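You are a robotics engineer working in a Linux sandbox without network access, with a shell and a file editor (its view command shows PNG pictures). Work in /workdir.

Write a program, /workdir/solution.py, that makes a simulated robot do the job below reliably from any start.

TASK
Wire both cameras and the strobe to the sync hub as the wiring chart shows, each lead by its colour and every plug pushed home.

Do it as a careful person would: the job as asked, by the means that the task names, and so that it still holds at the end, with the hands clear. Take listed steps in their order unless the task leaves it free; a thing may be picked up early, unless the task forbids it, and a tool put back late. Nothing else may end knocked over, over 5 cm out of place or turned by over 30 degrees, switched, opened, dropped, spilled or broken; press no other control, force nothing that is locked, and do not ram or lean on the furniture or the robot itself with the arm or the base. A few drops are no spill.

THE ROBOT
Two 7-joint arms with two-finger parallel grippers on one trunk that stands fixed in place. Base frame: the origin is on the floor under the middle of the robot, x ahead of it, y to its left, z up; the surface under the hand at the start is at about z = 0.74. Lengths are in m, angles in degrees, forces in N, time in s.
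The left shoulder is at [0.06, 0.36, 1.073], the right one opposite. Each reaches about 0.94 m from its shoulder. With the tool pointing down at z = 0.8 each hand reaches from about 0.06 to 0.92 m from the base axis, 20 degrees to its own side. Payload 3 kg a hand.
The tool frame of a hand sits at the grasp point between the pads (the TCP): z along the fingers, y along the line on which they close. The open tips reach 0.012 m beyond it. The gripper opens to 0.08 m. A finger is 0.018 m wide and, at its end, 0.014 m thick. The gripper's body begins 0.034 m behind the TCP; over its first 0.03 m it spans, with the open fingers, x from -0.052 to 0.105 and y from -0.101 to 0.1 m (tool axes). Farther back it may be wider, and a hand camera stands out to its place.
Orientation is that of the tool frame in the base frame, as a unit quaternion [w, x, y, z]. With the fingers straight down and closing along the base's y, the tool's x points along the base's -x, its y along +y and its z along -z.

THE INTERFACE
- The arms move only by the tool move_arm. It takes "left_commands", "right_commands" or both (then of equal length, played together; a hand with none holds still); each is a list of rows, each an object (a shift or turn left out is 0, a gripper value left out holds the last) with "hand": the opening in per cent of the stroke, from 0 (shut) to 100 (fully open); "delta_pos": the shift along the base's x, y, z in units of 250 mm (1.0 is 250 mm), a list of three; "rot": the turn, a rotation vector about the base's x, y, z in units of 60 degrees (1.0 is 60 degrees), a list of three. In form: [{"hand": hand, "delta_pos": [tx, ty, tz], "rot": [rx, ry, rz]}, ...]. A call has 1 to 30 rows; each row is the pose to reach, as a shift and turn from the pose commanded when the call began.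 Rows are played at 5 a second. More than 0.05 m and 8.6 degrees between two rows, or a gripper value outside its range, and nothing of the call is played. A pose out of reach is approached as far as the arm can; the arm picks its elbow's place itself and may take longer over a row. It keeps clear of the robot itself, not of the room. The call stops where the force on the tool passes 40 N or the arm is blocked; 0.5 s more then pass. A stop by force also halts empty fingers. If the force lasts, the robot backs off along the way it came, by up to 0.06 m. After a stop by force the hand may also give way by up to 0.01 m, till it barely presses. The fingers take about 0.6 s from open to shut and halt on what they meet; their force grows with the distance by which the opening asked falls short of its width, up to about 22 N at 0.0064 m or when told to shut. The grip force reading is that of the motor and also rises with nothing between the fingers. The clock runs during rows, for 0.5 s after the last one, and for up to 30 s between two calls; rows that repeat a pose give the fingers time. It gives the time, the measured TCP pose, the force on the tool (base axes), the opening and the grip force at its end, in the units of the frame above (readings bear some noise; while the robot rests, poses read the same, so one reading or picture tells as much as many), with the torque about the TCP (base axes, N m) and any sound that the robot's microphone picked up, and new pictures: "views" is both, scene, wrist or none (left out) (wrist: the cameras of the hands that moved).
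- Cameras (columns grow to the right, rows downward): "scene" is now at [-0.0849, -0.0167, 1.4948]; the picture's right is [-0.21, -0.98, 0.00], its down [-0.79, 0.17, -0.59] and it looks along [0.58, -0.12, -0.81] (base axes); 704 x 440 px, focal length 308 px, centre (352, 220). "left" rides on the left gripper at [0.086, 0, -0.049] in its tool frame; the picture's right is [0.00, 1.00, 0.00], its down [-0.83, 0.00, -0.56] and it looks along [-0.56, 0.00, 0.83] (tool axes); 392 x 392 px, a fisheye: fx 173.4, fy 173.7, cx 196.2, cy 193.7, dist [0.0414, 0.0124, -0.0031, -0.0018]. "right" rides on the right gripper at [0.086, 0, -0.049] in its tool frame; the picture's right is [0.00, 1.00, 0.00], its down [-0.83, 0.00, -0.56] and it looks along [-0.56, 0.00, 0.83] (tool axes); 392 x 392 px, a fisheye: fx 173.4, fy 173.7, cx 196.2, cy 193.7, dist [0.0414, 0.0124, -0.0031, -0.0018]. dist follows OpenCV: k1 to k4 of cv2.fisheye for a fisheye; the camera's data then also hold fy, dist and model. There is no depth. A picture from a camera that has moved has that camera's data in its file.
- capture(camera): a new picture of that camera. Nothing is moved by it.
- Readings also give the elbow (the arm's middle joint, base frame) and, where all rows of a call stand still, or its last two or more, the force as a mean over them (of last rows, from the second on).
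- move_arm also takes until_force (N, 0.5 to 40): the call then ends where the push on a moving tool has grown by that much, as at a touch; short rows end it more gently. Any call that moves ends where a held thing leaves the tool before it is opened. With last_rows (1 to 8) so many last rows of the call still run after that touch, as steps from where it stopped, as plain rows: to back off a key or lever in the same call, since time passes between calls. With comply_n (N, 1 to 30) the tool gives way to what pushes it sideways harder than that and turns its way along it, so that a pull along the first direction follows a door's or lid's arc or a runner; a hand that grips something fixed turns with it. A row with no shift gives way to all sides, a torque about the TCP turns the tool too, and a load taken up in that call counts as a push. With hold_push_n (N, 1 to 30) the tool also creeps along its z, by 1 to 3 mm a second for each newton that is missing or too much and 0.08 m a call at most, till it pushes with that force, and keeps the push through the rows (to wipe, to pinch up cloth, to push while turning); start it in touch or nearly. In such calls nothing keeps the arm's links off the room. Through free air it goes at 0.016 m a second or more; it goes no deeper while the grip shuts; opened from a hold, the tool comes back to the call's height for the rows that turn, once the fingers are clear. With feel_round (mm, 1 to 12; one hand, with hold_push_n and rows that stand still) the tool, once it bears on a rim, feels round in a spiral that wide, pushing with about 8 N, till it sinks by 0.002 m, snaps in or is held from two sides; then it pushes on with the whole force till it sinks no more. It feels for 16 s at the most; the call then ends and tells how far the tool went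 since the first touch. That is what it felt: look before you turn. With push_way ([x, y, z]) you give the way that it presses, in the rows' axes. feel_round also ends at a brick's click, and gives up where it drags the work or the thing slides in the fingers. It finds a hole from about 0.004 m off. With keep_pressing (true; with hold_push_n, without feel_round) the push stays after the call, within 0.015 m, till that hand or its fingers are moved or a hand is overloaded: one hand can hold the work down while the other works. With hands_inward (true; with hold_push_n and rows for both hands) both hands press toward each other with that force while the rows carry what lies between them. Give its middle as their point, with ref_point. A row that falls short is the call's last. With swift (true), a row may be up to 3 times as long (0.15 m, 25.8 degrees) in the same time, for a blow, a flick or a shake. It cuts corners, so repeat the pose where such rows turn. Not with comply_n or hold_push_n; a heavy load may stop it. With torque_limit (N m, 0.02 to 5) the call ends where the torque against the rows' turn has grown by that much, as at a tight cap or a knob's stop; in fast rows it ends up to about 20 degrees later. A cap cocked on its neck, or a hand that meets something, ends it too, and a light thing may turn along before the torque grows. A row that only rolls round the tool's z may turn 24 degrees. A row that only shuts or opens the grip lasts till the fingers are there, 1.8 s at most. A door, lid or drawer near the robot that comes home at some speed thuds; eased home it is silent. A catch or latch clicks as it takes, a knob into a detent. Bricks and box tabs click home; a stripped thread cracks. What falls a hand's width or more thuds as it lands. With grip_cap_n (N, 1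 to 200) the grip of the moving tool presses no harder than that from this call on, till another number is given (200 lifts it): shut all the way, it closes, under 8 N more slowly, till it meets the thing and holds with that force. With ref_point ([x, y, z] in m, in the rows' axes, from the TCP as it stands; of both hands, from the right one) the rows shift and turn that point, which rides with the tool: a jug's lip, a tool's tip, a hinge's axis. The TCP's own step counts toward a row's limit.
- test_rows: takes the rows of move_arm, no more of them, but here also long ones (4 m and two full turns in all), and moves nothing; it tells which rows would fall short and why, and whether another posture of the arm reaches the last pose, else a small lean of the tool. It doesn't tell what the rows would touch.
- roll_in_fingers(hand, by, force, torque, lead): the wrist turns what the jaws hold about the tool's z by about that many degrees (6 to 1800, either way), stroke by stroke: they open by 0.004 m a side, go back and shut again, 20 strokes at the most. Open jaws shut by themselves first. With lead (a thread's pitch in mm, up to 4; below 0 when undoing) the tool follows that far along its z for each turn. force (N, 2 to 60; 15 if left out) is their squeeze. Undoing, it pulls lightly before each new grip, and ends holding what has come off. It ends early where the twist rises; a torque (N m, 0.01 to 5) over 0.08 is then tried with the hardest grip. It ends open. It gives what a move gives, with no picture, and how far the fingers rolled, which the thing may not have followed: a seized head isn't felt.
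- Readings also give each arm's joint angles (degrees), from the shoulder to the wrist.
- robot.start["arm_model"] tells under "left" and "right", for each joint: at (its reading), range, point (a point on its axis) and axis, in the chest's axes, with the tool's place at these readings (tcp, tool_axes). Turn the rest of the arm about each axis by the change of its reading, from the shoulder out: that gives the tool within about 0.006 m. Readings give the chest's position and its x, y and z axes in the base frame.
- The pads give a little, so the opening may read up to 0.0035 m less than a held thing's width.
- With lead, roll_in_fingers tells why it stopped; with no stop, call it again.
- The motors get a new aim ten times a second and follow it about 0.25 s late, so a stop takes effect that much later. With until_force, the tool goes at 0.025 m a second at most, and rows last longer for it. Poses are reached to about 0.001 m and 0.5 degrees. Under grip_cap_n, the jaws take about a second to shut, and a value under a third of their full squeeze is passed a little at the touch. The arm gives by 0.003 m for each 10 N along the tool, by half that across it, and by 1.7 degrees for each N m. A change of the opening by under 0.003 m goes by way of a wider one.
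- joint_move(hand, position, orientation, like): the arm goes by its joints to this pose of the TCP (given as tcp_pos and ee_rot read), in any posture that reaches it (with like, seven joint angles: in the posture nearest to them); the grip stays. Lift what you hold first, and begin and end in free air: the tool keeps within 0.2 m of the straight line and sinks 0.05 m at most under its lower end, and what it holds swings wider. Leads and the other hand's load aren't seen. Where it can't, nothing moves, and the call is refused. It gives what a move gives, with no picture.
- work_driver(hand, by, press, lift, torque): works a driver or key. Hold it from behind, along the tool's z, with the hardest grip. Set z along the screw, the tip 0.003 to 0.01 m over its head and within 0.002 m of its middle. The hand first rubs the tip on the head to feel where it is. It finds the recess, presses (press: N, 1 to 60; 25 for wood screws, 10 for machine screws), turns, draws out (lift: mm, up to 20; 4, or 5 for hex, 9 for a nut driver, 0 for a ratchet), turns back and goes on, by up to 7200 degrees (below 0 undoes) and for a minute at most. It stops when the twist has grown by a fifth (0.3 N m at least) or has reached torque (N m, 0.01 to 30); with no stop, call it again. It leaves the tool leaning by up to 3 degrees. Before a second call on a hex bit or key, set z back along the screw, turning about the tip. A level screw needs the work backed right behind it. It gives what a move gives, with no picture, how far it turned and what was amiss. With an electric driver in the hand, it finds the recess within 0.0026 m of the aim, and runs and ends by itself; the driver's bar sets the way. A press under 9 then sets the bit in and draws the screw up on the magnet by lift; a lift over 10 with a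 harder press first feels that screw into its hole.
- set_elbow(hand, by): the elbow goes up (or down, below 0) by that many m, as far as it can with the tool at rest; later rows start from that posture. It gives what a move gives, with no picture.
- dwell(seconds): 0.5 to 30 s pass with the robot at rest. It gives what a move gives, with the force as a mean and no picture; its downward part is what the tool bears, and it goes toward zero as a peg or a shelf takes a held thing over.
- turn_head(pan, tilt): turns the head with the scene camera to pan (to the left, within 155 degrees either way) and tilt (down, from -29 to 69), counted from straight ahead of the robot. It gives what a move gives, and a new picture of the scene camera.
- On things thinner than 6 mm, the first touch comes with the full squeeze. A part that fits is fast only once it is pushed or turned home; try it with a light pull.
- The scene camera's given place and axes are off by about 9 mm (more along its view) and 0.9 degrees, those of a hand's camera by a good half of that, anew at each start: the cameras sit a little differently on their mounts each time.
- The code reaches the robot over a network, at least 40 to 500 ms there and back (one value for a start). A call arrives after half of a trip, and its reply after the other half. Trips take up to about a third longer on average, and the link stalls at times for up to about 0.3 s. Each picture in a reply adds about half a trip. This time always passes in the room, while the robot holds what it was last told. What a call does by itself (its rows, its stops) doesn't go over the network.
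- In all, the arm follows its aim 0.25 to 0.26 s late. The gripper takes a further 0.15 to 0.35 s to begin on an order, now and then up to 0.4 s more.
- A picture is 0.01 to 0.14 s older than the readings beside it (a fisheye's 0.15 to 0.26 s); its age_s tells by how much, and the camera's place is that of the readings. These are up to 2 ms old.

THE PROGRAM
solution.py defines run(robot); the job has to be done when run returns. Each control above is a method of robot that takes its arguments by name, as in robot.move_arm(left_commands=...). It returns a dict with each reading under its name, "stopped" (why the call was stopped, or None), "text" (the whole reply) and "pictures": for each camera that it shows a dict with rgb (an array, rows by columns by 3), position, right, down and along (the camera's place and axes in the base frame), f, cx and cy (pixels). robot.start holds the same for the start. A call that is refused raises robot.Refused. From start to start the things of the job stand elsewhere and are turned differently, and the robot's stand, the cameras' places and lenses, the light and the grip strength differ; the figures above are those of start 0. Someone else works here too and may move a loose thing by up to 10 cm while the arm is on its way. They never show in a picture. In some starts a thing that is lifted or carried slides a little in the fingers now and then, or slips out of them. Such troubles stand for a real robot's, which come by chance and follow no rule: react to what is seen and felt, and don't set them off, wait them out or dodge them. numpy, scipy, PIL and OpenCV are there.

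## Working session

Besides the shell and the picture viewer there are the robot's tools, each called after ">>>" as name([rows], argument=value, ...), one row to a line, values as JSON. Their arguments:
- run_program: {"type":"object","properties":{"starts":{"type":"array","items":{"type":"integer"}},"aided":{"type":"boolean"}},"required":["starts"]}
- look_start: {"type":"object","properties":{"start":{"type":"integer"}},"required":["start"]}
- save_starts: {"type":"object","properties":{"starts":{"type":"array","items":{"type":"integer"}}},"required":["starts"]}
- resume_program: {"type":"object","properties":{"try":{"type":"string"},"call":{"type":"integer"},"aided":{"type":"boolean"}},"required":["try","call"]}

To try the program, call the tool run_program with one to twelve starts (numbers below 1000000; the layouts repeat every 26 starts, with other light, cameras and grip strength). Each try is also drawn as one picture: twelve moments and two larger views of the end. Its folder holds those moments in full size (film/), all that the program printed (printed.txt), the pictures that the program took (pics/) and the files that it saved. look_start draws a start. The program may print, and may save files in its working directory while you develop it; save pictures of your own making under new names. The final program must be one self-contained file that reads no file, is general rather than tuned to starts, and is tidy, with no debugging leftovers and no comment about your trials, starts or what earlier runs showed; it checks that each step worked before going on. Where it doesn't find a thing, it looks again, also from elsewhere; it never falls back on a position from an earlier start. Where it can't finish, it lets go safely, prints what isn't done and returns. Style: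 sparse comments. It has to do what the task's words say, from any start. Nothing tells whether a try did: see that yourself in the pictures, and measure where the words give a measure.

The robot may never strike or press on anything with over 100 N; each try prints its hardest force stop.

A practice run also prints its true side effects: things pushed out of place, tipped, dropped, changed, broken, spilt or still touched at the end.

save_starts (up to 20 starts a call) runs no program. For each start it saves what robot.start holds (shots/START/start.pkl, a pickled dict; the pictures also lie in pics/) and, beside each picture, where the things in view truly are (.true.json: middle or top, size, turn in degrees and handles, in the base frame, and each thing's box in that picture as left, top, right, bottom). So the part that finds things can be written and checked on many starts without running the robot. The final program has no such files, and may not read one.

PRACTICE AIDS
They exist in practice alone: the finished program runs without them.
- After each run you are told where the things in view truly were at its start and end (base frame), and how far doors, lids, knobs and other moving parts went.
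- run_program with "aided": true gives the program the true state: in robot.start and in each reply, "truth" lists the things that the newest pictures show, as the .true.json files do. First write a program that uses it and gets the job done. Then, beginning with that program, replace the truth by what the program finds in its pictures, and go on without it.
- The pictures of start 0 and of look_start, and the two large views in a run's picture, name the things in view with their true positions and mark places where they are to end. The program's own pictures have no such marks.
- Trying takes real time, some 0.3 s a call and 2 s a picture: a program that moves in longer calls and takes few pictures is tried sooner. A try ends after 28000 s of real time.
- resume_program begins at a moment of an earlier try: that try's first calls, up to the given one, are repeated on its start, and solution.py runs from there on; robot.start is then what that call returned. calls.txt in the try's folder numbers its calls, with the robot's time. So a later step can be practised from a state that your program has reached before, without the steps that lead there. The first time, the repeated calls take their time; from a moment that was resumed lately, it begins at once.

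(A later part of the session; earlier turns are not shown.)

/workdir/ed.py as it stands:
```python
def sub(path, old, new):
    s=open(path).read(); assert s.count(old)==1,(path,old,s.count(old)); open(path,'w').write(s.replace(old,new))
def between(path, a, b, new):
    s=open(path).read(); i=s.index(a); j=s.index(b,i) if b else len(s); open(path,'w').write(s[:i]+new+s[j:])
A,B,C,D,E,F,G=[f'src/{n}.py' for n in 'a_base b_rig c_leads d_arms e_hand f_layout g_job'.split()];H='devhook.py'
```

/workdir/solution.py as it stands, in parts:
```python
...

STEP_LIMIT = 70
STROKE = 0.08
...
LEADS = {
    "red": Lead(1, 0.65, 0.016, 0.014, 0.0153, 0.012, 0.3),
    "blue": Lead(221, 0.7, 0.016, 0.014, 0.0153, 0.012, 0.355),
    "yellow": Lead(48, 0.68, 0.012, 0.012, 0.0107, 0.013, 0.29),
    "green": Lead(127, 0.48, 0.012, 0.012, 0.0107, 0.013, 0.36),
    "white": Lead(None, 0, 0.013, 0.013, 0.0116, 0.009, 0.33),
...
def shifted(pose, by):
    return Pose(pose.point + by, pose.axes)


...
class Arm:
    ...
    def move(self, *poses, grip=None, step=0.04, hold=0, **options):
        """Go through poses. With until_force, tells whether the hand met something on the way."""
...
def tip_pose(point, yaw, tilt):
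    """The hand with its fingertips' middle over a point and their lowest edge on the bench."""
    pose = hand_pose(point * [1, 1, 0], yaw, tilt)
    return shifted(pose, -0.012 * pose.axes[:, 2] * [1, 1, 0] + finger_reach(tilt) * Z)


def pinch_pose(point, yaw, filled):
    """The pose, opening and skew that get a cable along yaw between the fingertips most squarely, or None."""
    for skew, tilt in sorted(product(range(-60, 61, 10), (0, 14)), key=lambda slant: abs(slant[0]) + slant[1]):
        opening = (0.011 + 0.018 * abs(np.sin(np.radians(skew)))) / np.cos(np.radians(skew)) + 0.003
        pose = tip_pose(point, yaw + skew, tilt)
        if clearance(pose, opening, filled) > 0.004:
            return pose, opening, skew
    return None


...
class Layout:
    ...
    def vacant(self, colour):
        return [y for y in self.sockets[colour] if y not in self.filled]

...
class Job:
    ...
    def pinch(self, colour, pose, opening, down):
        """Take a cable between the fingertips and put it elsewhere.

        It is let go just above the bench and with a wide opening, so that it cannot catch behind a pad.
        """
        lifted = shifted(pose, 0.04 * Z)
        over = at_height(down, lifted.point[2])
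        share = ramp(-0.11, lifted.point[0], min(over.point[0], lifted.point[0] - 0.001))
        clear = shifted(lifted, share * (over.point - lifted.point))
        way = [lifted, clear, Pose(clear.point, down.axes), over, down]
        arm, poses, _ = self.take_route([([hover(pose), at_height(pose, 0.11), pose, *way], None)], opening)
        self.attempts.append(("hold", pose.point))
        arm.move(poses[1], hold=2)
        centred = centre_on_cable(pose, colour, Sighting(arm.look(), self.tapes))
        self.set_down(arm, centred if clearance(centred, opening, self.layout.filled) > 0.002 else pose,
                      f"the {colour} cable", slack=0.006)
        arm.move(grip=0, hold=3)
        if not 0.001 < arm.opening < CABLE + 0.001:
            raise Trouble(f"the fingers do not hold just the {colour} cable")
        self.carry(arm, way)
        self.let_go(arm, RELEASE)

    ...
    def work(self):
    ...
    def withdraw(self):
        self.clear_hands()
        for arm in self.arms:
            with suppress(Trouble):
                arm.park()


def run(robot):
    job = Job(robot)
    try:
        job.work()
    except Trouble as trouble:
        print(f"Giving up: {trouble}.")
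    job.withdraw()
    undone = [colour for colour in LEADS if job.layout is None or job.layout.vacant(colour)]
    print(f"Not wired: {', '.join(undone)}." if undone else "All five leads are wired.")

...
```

>>> run_program(starts=[100,101,104,109,122,130,135,113], aided=true)

```text
start 100: the program ran to its end; ended at 417 s after 227 calls; force stops 6, the hardest at 40 N; side effects: none; picture: runs/042_start100/film.png
truly, at the start (base frame, m): red lead middle [0.368, 0.211, 0.743]; red plug middle [0.406, 0.38, 0.747], turned -13.0 degrees; red plug middle [0.331, 0.041, 0.747], turned 167.0 degrees; green lead middle [0.397, -0.008, 0.743]; green plug middle [0.412, 0.194, 0.746], turned -13.0 degrees; green plug middle [0.419, -0.21, 0.746], turned -174.0 degrees; white lead middle [0.524, 0.058, 0.743]; white plug middle [0.565, 0.239, 0.746], turned -18.0 degrees; white plug middle [0.508, -0.127, 0.746], turned 177.0 degrees; blue lead middle [0.556, -0.036, 0.743]; blue plug middle [0.574, 0.167, 0.747], turned -2.0 degrees; blue plug middle [0.54, -0.238, 0.747], turned 176.0 degrees; yellow lead middle [0.535, 0.167, 0.745]; yellow plug middle [0.519, 0.338, 0.746], turned -5.0 degrees; yellow plug middle [0.585, 0.001, 0.746], turned -163.0 degrees; wiring chart middle [0.84, 0.068, 0.873], turned -83.0 degrees
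truly, at the end (base frame, m): red lead middle [0.387, 0.215, 0.743]; red plug middle [0.403, 0.384, 0.747], turned 9.0 degrees; red plug middle [0.335, 0.051, 0.747], turned 160.0 degrees; green lead middle [0.388, -0.02, 0.743]; green plug middle [0.4, 0.181, 0.746], turned -13.0 degrees; green plug middle [0.428, -0.217, 0.746], turned -156.0 degrees; white lead middle [0.496, 0.065, 0.743]; white plug middle [0.549, 0.235, 0.747], turned 151.0 degrees; white plug middle [0.548, -0.096, 0.748], turned 46.0 degrees; blue lead middle [0.564, -0.036, 0.743]; blue plug middle [0.574, 0.167, 0.747], turned -5.0 degrees; blue plug middle [0.541, -0.238, 0.747], turned 166.0 degrees; yellow lead middle [0.533, 0.167, 0.745]; yellow plug middle [0.515, 0.338, 0.746], turned -4.0 degrees; yellow plug middle [0.581, 0.0, 0.746], turned -161.0 degrees; knurled nut middle [0.385, 0.51, 0.748], turned 90.0 degrees
truly, parts that move: tag box left front ear turns from 90 (shut) to 0 (open) degrees: -0 at the start, -0 to -0 on the way, -0 at the end
0 red close 0.0066 0.0123
trouble the red cable is not where it seemed to be
0.0006 green close 0.0031 0.0123
0 green open 0.0124
0.0006 green close 0.0086 0.0122
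trouble the right arm was stopped: stopped in row 4 (right hand): the force on
trouble something is in the way at x
0.0006 white close 0.0031 0.0124
0 13 z 0.0127 stops 1 1 held 11 mean open 0.0028 lifts 1 kept 1
0.0006 14 z 0.0128 stops 3 0 held 12 mean open 0.003 lifts 1 kept 1
0.0012 13 z 0.0136 stops 0 0 held 11 mean open 0.0028 lifts 1 kept 1

start 101: the program ran to its end; ended at 644 s after 380 calls; force stops 8, the hardest at 40 N; side effects: none; picture: runs/042_start101/film.png
truly, at the start (base frame, m): red lead middle [0.39, 0.11, 0.743]; red plug middle [0.405, 0.283, 0.747], turned -5.0 degrees; red plug middle [0.375, -0.063, 0.747], turned 175.0 degrees; green lead middle [0.407, -0.085, 0.743]; green plug middle [0.432, 0.118, 0.746], turned -7.0 degrees; green plug middle [0.383, -0.287, 0.746], turned 173.0 degrees; white lead middle [0.474, -0.036, 0.743]; white plug middle [0.474, 0.151, 0.746], turned 0.0 degrees; white plug middle [0.471, -0.222, 0.746], turned 180.0 degrees; blue lead middle [0.521, -0.131, 0.743]; blue plug middle [0.51, 0.073, 0.747], turned 3.0 degrees; blue plug middle [0.531, -0.334, 0.747], turned -177.0 degrees; yellow lead middle [0.561, 0.05, 0.743]; yellow plug middle [0.538, 0.222, 0.746], turned 8.0 degrees; yellow plug middle [0.586, -0.123, 0.746], turned -172.0 degrees; lens middle [0.515, 0.455, 0.759], turned 90.0 degrees
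truly, at the end (base frame, m): red lead middle [0.389, 0.11, 0.743]; red plug middle [0.405, 0.283, 0.747], turned -5.0 degrees; red plug middle [0.368, -0.063, 0.747], turned 172.0 degrees; green lead middle [0.41, -0.084, 0.743]; green plug middle [0.416, 0.12, 0.746], turned 1.0 degrees; green plug middle [0.385, -0.286, 0.746], turned 164.0 degrees; white lead middle [0.478, -0.041, 0.743]; white plug middle [0.488, 0.146, 0.747], turned -1.0 degrees; white plug middle [0.448, -0.224, 0.747], turned 165.0 degrees; blue lead middle [0.527, -0.13, 0.743]; blue plug middle [0.517, 0.073, 0.747], turned 8.0 degrees; blue plug middle [0.533, -0.333, 0.747], turned 180.0 degrees; yellow lead middle [0.565, 0.059, 0.743]; yellow plug middle [0.632, 0.218, 0.746], turned -25.0 degrees; yellow plug middle [0.533, -0.109, 0.746], turned -179.0 degrees; diffuser cap middle [0.435, 0.54, 0.746], turned 90.0 degrees
0 blue close 0.012 0.0124
0 blue close 0.0119 0.0124
0 blue close 0.0103 0.0124
trouble the yellow cable is not where it seemed to be
0 green open 0.0122
0.0006 green close 0.0121 0.0123
trouble the right arm was stopped: stopped in row 5 (right hand): the force on
0 white close 0.0103 0.0122
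0 white open 0.0123
0 25 z 0.0124 stops 4 2 held 21 mean open 0.0029 lifts 5 kept 5
0.0006 26 z 0.0126 stops 1 0 held 24 mean open 0.0029 lifts 5 kept 5
0.0012 26 z 0.0132 stops 0 0 held 25 mean open 0.0029 lifts 5 kept 5

start 104: the program ran to its end; ended at 614 s after 380 calls; force stops 12, the hardest at 40 N; side effects: none; picture: runs/042_start104/film.png
truly, at the start (base frame, m): red lead middle [0.305, -0.132, 0.743]; red plug middle [0.294, 0.041, 0.747], turned 4.0 degrees; red plug middle [0.316, -0.305, 0.747], turned -176.0 degrees; green lead middle [0.434, -0.247, 0.744]; green plug middle [0.507, -0.057, 0.746], turned -22.0 degrees; green plug middle [0.382, -0.443, 0.746], turned 165.0 degrees; white lead middle [0.421, -0.067, 0.744]; white plug middle [0.371, 0.112, 0.746], turned 16.0 degrees; white plug middle [0.496, -0.236, 0.747], turned -147.0 degrees; blue lead middle [0.451, -0.217, 0.743]; blue plug middle [0.421, -0.02, 0.747], turned -9.0 degrees; blue plug middle [0.497, -0.415, 0.747], turned -174.0 degrees; yellow lead middle [0.441, 0.007, 0.744]; yellow plug middle [0.464, 0.179, 0.746], turned -6.0 degrees; yellow plug middle [0.387, -0.157, 0.746], turned 151.0 degrees; wiring chart middle [0.749, -0.148, 0.873], turned -90.0 degrees
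truly, at the end (base frame, m): red lead middle [0.293, -0.133, 0.743]; red plug middle [0.3, 0.04, 0.747], turned -2.0 degrees; red plug middle [0.318, -0.3, 0.747], turned -159.0 degrees; green lead middle [0.438, -0.247, 0.744]; green plug middle [0.499, -0.053, 0.746], turned -23.0 degrees; green plug middle [0.387, -0.444, 0.746], turned 164.0 degrees; white lead middle [0.408, -0.06, 0.745]; white plug middle [0.376, 0.12, 0.747], turned 179.0 degrees; white plug middle [0.484, -0.228, 0.747], turned 28.0 degrees; blue lead middle [0.455, -0.22, 0.744]; blue plug middle [0.423, -0.02, 0.747], turned -2.0 degrees; blue plug middle [0.498, -0.419, 0.747], turned -173.0 degrees; yellow lead middle [0.458, 0.035, 0.749]; yellow plug middle [0.534, 0.19, 0.746], turned -26.0 degrees; yellow plug middle [0.403, -0.128, 0.747], turned 171.0 degrees; motion logger middle [0.385, -0.57, 0.748], turned -10.0 degrees
0 red close 0.0074 0.0123
0 red close 0.0075 0.0123
0 red open 0.0125
trouble something is in the way at x
trouble something is in the way at x
trouble something is in the way at x
0 yellow close 0.0129 0.0125
0.0006 yellow close 0.0034 0.0124
0 yellow close 0.0236 0.0124
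0 yellow close 0.0221 0.0122
0 green close 0.0047 0.0123
0 green close 0.0072 0.0126
0 green close 0.0029 0.0123
0 green close 0.0103 0.0124
trouble the white cable is not where it seemed to be
0 24 z 0.0125 stops 9 1 held 17 mean open 0.003 lifts 5 kept 5
0.0006 24 z 0.0127 stops 1 0 held 24 mean open 0.0028 lifts 6 kept 6
0.0012 24 z 0.0131 stops 0 0 held 24 mean open 0.0028 lifts 6 kept 6

start 109: the program ran to its end; ended at 435 s after 269 calls; force stops 4, the hardest at 40 N; side effects: none; picture: runs/042_start109/film.png
truly, at the start (base frame, m): red lead middle [0.501, 0.088, 0.743]; red plug middle [0.533, 0.258, 0.747], turned -9.0 degrees; red plug middle [0.464, -0.081, 0.747], turned 172.0 degrees; green lead middle [0.487, -0.089, 0.744]; green plug middle [0.461, 0.112, 0.746], turned 11.0 degrees; green plug middle [0.496, -0.293, 0.746], turned -177.0 degrees; white lead middle [0.656, 0.057, 0.743]; white plug middle [0.65, 0.244, 0.746], turned 0.0 degrees; white plug middle [0.663, -0.13, 0.746], turned -178.0 degrees; blue lead middle [0.605, -0.173, 0.743]; blue plug middle [0.588, 0.03, 0.747], turned 5.0 degrees; blue plug middle [0.615, -0.376, 0.747], turned -179.0 degrees; yellow lead middle [0.556, 0.022, 0.75]; yellow plug middle [0.671, 0.142, 0.746], turned -26.0 degrees; yellow plug middle [0.397, -0.033, 0.746], turned 91.0 degrees; lens middle [0.565, 0.405, 0.759], turned 90.0 degrees
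truly, at the end (base frame, m): red lead middle [0.506, 0.09, 0.743]; red plug middle [0.521, 0.262, 0.747], turned 4.0 degrees; red plug middle [0.463, -0.077, 0.747], turned 162.0 degrees; green lead middle [0.482, -0.088, 0.745]; green plug middle [0.46, 0.114, 0.746], turned 6.0 degrees; green plug middle [0.489, -0.292, 0.746], turned -180.0 degrees; white lead middle [0.657, 0.057, 0.743]; white plug middle [0.651, 0.244, 0.747], turned -1.0 degrees; white plug middle [0.671, -0.129, 0.747], turned -177.0 degrees; blue lead middle [0.622, -0.162, 0.743]; blue plug middle [0.595, 0.016, 0.747], turned 33.0 degrees; blue plug middle [0.523, -0.324, 0.747], turned 136.0 degrees; yellow lead middle [0.537, 0.034, 0.748]; yellow plug middle [0.676, 0.137, 0.746], turned -44.0 degrees; yellow plug middle [0.382, -0.039, 0.742], turned 77.0 degrees; diffuser cap middle [0.485, 0.49, 0.746], turned 90.0 degrees
0 red close 0.0071 0.0122
0 red open 0.0122
0 blue open 0.0123
0.0006 blue close 0.0231 0.0125
trouble the blue cable is not where it seemed to be
trouble something is in the way at x
trouble the yellow cable is not where it seemed to be
trouble something is in the way at x
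0 16 z 0.0124 stops 1 2 held 15 mean open 0.0025 lifts 4 kept 4
0.0006 16 z 0.0124 stops 1 0 held 15 mean open 0.0026 lifts 4 kept 4
0.0012 16 z 0.013 stops 0 0 held 16 mean open 0.0026 lifts 4 kept 4

start 122: the program ran to its end; ended at 399 s after 229 calls; force stops 2, the hardest at 40 N; side effects: none; picture: runs/042_start122/film.png
truly, at the start (base frame, m): red lead middle [0.366, 0.194, 0.743]; red plug middle [0.377, 0.367, 0.747], turned -3.0 degrees; red plug middle [0.349, 0.022, 0.747], turned 171.0 degrees; green lead middle [0.357, -0.007, 0.743]; green plug middle [0.39, 0.194, 0.746], turned -9.0 degrees; green plug middle [0.324, -0.208, 0.746], turned 171.0 degrees; white lead middle [0.446, 0.043, 0.744]; white plug middle [0.456, 0.23, 0.746], turned -1.0 degrees; white plug middle [0.445, -0.143, 0.746], turned -180.0 degrees; blue lead middle [0.465, 0.099, 0.743]; blue plug middle [0.435, 0.3, 0.747], turned 1.0 degrees; blue plug middle [0.5, -0.101, 0.747], turned -171.0 degrees; yellow lead middle [0.557, 0.23, 0.743]; yellow plug middle [0.568, 0.404, 0.746], turned -3.0 degrees; yellow plug middle [0.548, 0.057, 0.746], turned 177.0 degrees; lens middle [0.465, 0.505, 0.759], turned 90.0 degrees
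truly, at the end (base frame, m): red lead middle [0.363, 0.193, 0.743]; red plug middle [0.374, 0.366, 0.747], turned -3.0 degrees; red plug middle [0.35, 0.02, 0.747], turned 176.0 degrees; green lead middle [0.358, -0.005, 0.743]; green plug middle [0.394, 0.196, 0.746], turned -10.0 degrees; green plug middle [0.324, -0.206, 0.746], turned 171.0 degrees; white lead middle [0.436, 0.037, 0.743]; white plug middle [0.453, 0.223, 0.747], turned 1.0 degrees; white plug middle [0.409, -0.147, 0.747], turned 174.0 degrees; blue lead middle [0.467, 0.099, 0.743]; blue plug middle [0.432, 0.299, 0.747], turned 6.0 degrees; blue plug middle [0.51, -0.1, 0.747], turned -170.0 degrees; yellow lead middle [0.557, 0.23, 0.743]; yellow plug middle [0.568, 0.404, 0.746], turned -3.0 degrees; yellow plug middle [0.548, 0.057, 0.746], turned 177.0 degrees; knurled nut middle [0.385, 0.51, 0.748], turned 90.0 degrees
truly, parts that move: tag box left front ear turns from 90 (shut) to 0 (open) degrees: -0 at the start, -0 to -0 on the way, -0 at the end
0 red open 0.0123
trouble something is in the way at x
trouble something is in the way at x
trouble something is in the way at x
trouble something is in the way at x
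0.0006 white close 0.0079 0.0123
trouble something is in the way at x
0 12 z 0.0123 stops 0 1 held 12 mean open 0.0025 lifts 3 kept 3
0.0006 12 z 0.0124 stops 1 0 held 11 mean open 0.0027 lifts 3 kept 3
0.0012 12 z 0.0132 stops 0 0 held 12 mean open 0.0028 lifts 3 kept 3

start 130: the program ran to its end; ended at 576 s after 362 calls; force stops 7, the hardest at 40 N; side effects: none; picture: runs/042_start130/film.png
truly, at the start (base frame, m): red lead middle [0.305, -0.132, 0.743]; red plug middle [0.294, 0.041, 0.747], turned 4.0 degrees; red plug middle [0.316, -0.305, 0.747], turned -176.0 degrees; green lead middle [0.434, -0.247, 0.744]; green plug middle [0.507, -0.057, 0.746], turned -22.0 degrees; green plug middle [0.382, -0.443, 0.746], turned 165.0 degrees; white lead middle [0.421, -0.067, 0.744]; white plug middle [0.371, 0.112, 0.746], turned 16.0 degrees; white plug middle [0.496, -0.236, 0.747], turned -147.0 degrees; blue lead middle [0.451, -0.217, 0.743]; blue plug middle [0.421, -0.02, 0.747], turned -9.0 degrees; blue plug middle [0.497, -0.415, 0.747], turned -174.0 degrees; yellow lead middle [0.441, 0.007, 0.744]; yellow plug middle [0.464, 0.179, 0.746], turned -6.0 degrees; yellow plug middle [0.387, -0.157, 0.746], turned 151.0 degrees; wiring chart middle [0.749, -0.148, 0.873], turned -90.0 degrees
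truly, at the end (base frame, m): red lead middle [0.311, -0.131, 0.743]; red plug middle [0.284, 0.04, 0.747], turned 11.0 degrees; red plug middle [0.33, -0.304, 0.747], turned -174.0 degrees; green lead middle [0.435, -0.247, 0.744]; green plug middle [0.499, -0.054, 0.746], turned -23.0 degrees; green plug middle [0.383, -0.444, 0.746], turned 164.0 degrees; white lead middle [0.415, -0.068, 0.745]; white plug middle [0.353, 0.108, 0.747], turned -165.0 degrees; white plug middle [0.481, -0.243, 0.747], turned 20.0 degrees; blue lead middle [0.451, -0.218, 0.743]; blue plug middle [0.408, -0.019, 0.747], turned 6.0 degrees; blue plug middle [0.499, -0.416, 0.747], turned -169.0 degrees; yellow lead middle [0.449, 0.06, 0.745]; yellow plug middle [0.526, 0.214, 0.746], turned -39.0 degrees; yellow plug middle [0.406, -0.108, 0.747], turned 162.0 degrees; motion logger middle [0.385, -0.57, 0.748], turned -10.0 degrees
0.0006 red close 0.0047 0.0124
trouble something is in the way at x
trouble something is in the way at x
trouble something is in the way at x
0 yellow close 0.0503 0.0124
0 yellow open 0.0124
0 yellow close 0.0503 0.0124
0 green close 0.0026 0.0127
0 green close 0.0036 0.0124
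0 green open 0.0125
trouble the white cable is not where it seemed to be
trouble something is in the way at x
0 20 z 0.0125 stops 4 2 held 18 mean open 0.0026 lifts 4 kept 4
0.0006 20 z 0.0128 stops 1 0 held 19 mean open 0.0025 lifts 4 kept 4
0.0012 20 z 0.0133 stops 0 0 held 20 mean open 0.0026 lifts 5 kept 5

start 135: the program ran to its end; ended at 445 s after 270 calls; force stops 6, the hardest at 40 N; side effects: none; picture: runs/042_start135/film.png
truly, at the start (base frame, m): red lead middle [0.501, 0.088, 0.743]; red plug middle [0.533, 0.258, 0.747], turned -9.0 degrees; red plug middle [0.464, -0.081, 0.747], turned 172.0 degrees; green lead middle [0.487, -0.09, 0.744]; green plug middle [0.461, 0.112, 0.746], turned 11.0 degrees; green plug middle [0.496, -0.293, 0.746], turned -177.0 degrees; white lead middle [0.656, 0.057, 0.743]; white plug middle [0.65, 0.244, 0.746], turned 0.0 degrees; white plug middle [0.663, -0.13, 0.746], turned -178.0 degrees; blue lead middle [0.605, -0.173, 0.743]; blue plug middle [0.588, 0.03, 0.747], turned 5.0 degrees; blue plug middle [0.615, -0.376, 0.747], turned -179.0 degrees; yellow lead middle [0.556, 0.022, 0.75]; yellow plug middle [0.671, 0.142, 0.746], turned -26.0 degrees; yellow plug middle [0.397, -0.034, 0.746], turned 91.0 degrees; lens middle [0.565, 0.405, 0.759], turned 90.0 degrees
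truly, at the end (base frame, m): red lead middle [0.503, 0.089, 0.743]; red plug middle [0.536, 0.259, 0.747], turned -9.0 degrees; red plug middle [0.462, -0.08, 0.747], turned 166.0 degrees; green lead middle [0.479, -0.088, 0.745]; green plug middle [0.456, 0.114, 0.746], turned 4.0 degrees; green plug middle [0.487, -0.292, 0.746], turned 179.0 degrees; white lead middle [0.661, 0.057, 0.743]; white plug middle [0.651, 0.244, 0.747], turned 1.0 degrees; white plug middle [0.671, -0.129, 0.747], turned -179.0 degrees; blue lead middle [0.623, -0.152, 0.743]; blue plug middle [0.594, 0.025, 0.747], turned 37.0 degrees; blue plug middle [0.527, -0.317, 0.747], turned 138.0 degrees; yellow lead middle [0.538, 0.043, 0.746]; yellow plug middle [0.684, 0.137, 0.746], turned -52.0 degrees; yellow plug middle [0.387, -0.042, 0.744], turned 113.0 degrees; diffuser cap middle [0.485, 0.49, 0.746], turned 90.0 degrees
0 red open 0.0122
0 blue close 0.0102 0.0124
0 blue open 0.0124
0 blue close 0.0037 0.0123
trouble the blue cable is not where it seemed to be
trouble the yellow cable is not where it seemed to be
trouble the yellow cable is not where it seemed to be
trouble something is in the way at x
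0 green close 0.0083 0.0123
0.0006 green close 0.0076 0.0124
0 16 z 0.0124 stops 3 2 held 14 mean open 0.0027 lifts 4 kept 4
0.0006 16 z 0.0126 stops 1 0 held 15 mean open 0.0028 lifts 4 kept 4
0.0012 16 z 0.0135 stops 0 0 held 16 mean open 0.003 lifts 4 kept 4

start 113: the program ran to its end; ended at 383 s after 231 calls; force stops 1, the hardest at 40 N; side effects: none; picture: runs/042_start113/film.png
truly, at the start (base frame, m): red lead middle [0.373, 0.134, 0.743]; red plug middle [0.412, 0.303, 0.747], turned -13.0 degrees; red plug middle [0.334, -0.035, 0.747], turned 167.0 degrees; green lead middle [0.383, 0.003, 0.743]; green plug middle [0.376, 0.207, 0.746], turned 1.0 degrees; green plug middle [0.393, -0.201, 0.746], turned -178.0 degrees; white lead middle [0.495, 0.043, 0.743]; white plug middle [0.483, 0.229, 0.746], turned 3.0 degrees; white plug middle [0.506, -0.144, 0.747], turned -176.0 degrees; blue lead middle [0.503, -0.1, 0.743]; blue plug middle [0.54, 0.1, 0.747], turned -11.0 degrees; blue plug middle [0.465, -0.3, 0.747], turned 169.0 degrees; yellow lead middle [0.56, 0.072, 0.743]; yellow plug middle [0.55, 0.245, 0.746], turned 3.0 degrees; yellow plug middle [0.571, -0.102, 0.746], turned -177.0 degrees; lens middle [0.465, 0.505, 0.759], turned 90.0 degrees
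truly, at the end (base frame, m): red lead middle [0.367, 0.132, 0.743]; red plug middle [0.411, 0.299, 0.747], turned -13.0 degrees; red plug middle [0.332, -0.037, 0.747], turned 174.0 degrees; green lead middle [0.38, 0.002, 0.745]; green plug middle [0.362, 0.205, 0.746], turned -173.0 degrees; green plug middle [0.375, -0.201, 0.746], turned -4.0 degrees; white lead middle [0.498, 0.042, 0.744]; white plug middle [0.483, 0.228, 0.747], turned 3.0 degrees; white plug middle [0.508, -0.145, 0.747], turned -180.0 degrees; blue lead middle [0.501, -0.098, 0.743]; blue plug middle [0.539, 0.102, 0.747], turned -12.0 degrees; blue plug middle [0.466, -0.298, 0.747], turned 170.0 degrees; yellow lead middle [0.56, 0.072, 0.743]; yellow plug middle [0.55, 0.245, 0.746], turned 3.0 degrees; yellow plug middle [0.571, -0.102, 0.746], turned -177.0 degrees; knurled nut middle [0.385, 0.51, 0.748], turned 90.0 degrees
truly, parts that move: tag box left front ear turns from 90 (shut) to 0 (open) degrees: -0 at the start, -0 to -0 on the way, -0 at the end
trouble something is in the way at x
trouble something is in the way at x
trouble something is in the way at x
0.0006 green close 0.0072 0.0123
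trouble something is in the way at x
trouble something is in the way at x
0 12 z 0.0125 stops 0 0 held 12 mean open 0.0027 lifts 3 kept 3
0.0006 12 z 0.0126 stops 1 0 held 11 mean open 0.0028 lifts 3 kept 3
0.0012 12 z 0.0133 stops 0 0 held 12 mean open 0.0028 lifts 3 kept 3
```

```bash
cd /workdir && cp -r src src_ctx8 && python - <<'E'
from ed import *
sub(A,"STEP_LIMIT = 70","STEP_LIMIT = 120")
sub(E,'''    """The pose, opening and skew that get a cable along yaw between the fingertips most squarely, or None."""
''','''    """The pose, opening and skew that get a cable along yaw between the fingertips most squarely, or None.

    The tips stay just off the bench, so that they do not scrape it as they shut.
    """
''')
sub(E,"        pose = tip_pose(point, yaw + skew, tilt)\n","        pose = shifted(tip_pose(point, yaw + skew, tilt), 0.0012 * Z)\n")
sub(G,'''                      f"the {colour} cable", slack=0.006)
        arm.move(grip=0, hold=3)''','''                      f"the {colour} cable", slack=0.005)
        arm.move(grip=0, hold=3)''')
between(G,"\n\ndef run(robot):",None,'''
    def report(self):
        unwired = [colour for colour in LEADS if self.layout is None or self.layout.vacant(colour)]
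        if unwired:
            print(f"Not wired: {', '.join(unwired)}.")
        elif len(self.pressed) < 2 * len(LEADS):
            print("All five leads are wired, but not every plug is known to be fully home.")
        else:
            print("All five leads are wired and every plug is home.")


def run(robot):
    job = Job(robot)
    try:
        job.work()
    except Trouble as trouble:
        print(f"Giving up: {trouble}.")
    job.withdraw()
    job.report()
''')
E
cat src/*.py > solution.py; cp solution.py final_v4.py; diff final_v3.py solution.py; awk 'length>120' solution.py | wc -l; python -m pyflakes solution.py 2>&1 | head; python -c "import solution"
```

```text
23c23
< STEP_LIMIT = 70
---
> STEP_LIMIT = 120
852c852,855
<     """The pose, opening and skew that get a cable along yaw between the fingertips most squarely, or None."""
---
>     """The pose, opening and skew that get a cable along yaw between the fingertips most squarely, or None.
> 
>     The tips stay just off the bench, so that they do not scrape it as they shut.
>     """
855c858
<         pose = tip_pose(point, yaw + skew, tilt)
---
>         pose = shifted(tip_pose(point, yaw + skew, tilt), 0.0012 * Z)
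1527c1530
<                       f"the {colour} cable", slack=0.006)
---
>                       f"the {colour} cable", slack=0.005)
1599a1603,1611
>     def report(self):
>         unwired = [colour for colour in LEADS if self.layout is None or self.layout.vacant(colour)]
>         if unwired:
>             print(f"Not wired: {', '.join(unwired)}.")
>         elif len(self.pressed) < 2 * len(LEADS):
>             print("All five leads are wired, but not every plug is known to be fully home.")
>         else:
>             print("All five leads are wired and every plug is home.")
> 
1608,1609c1620
<     undone = [colour for colour in LEADS if job.layout is None or job.layout.vacant(colour)]
<     print(f"Not wired: {', '.join(undone)}." if undone else "All five leads are wired.")
---
>     job.report()
0
python3.13: No module named pyflakes
```

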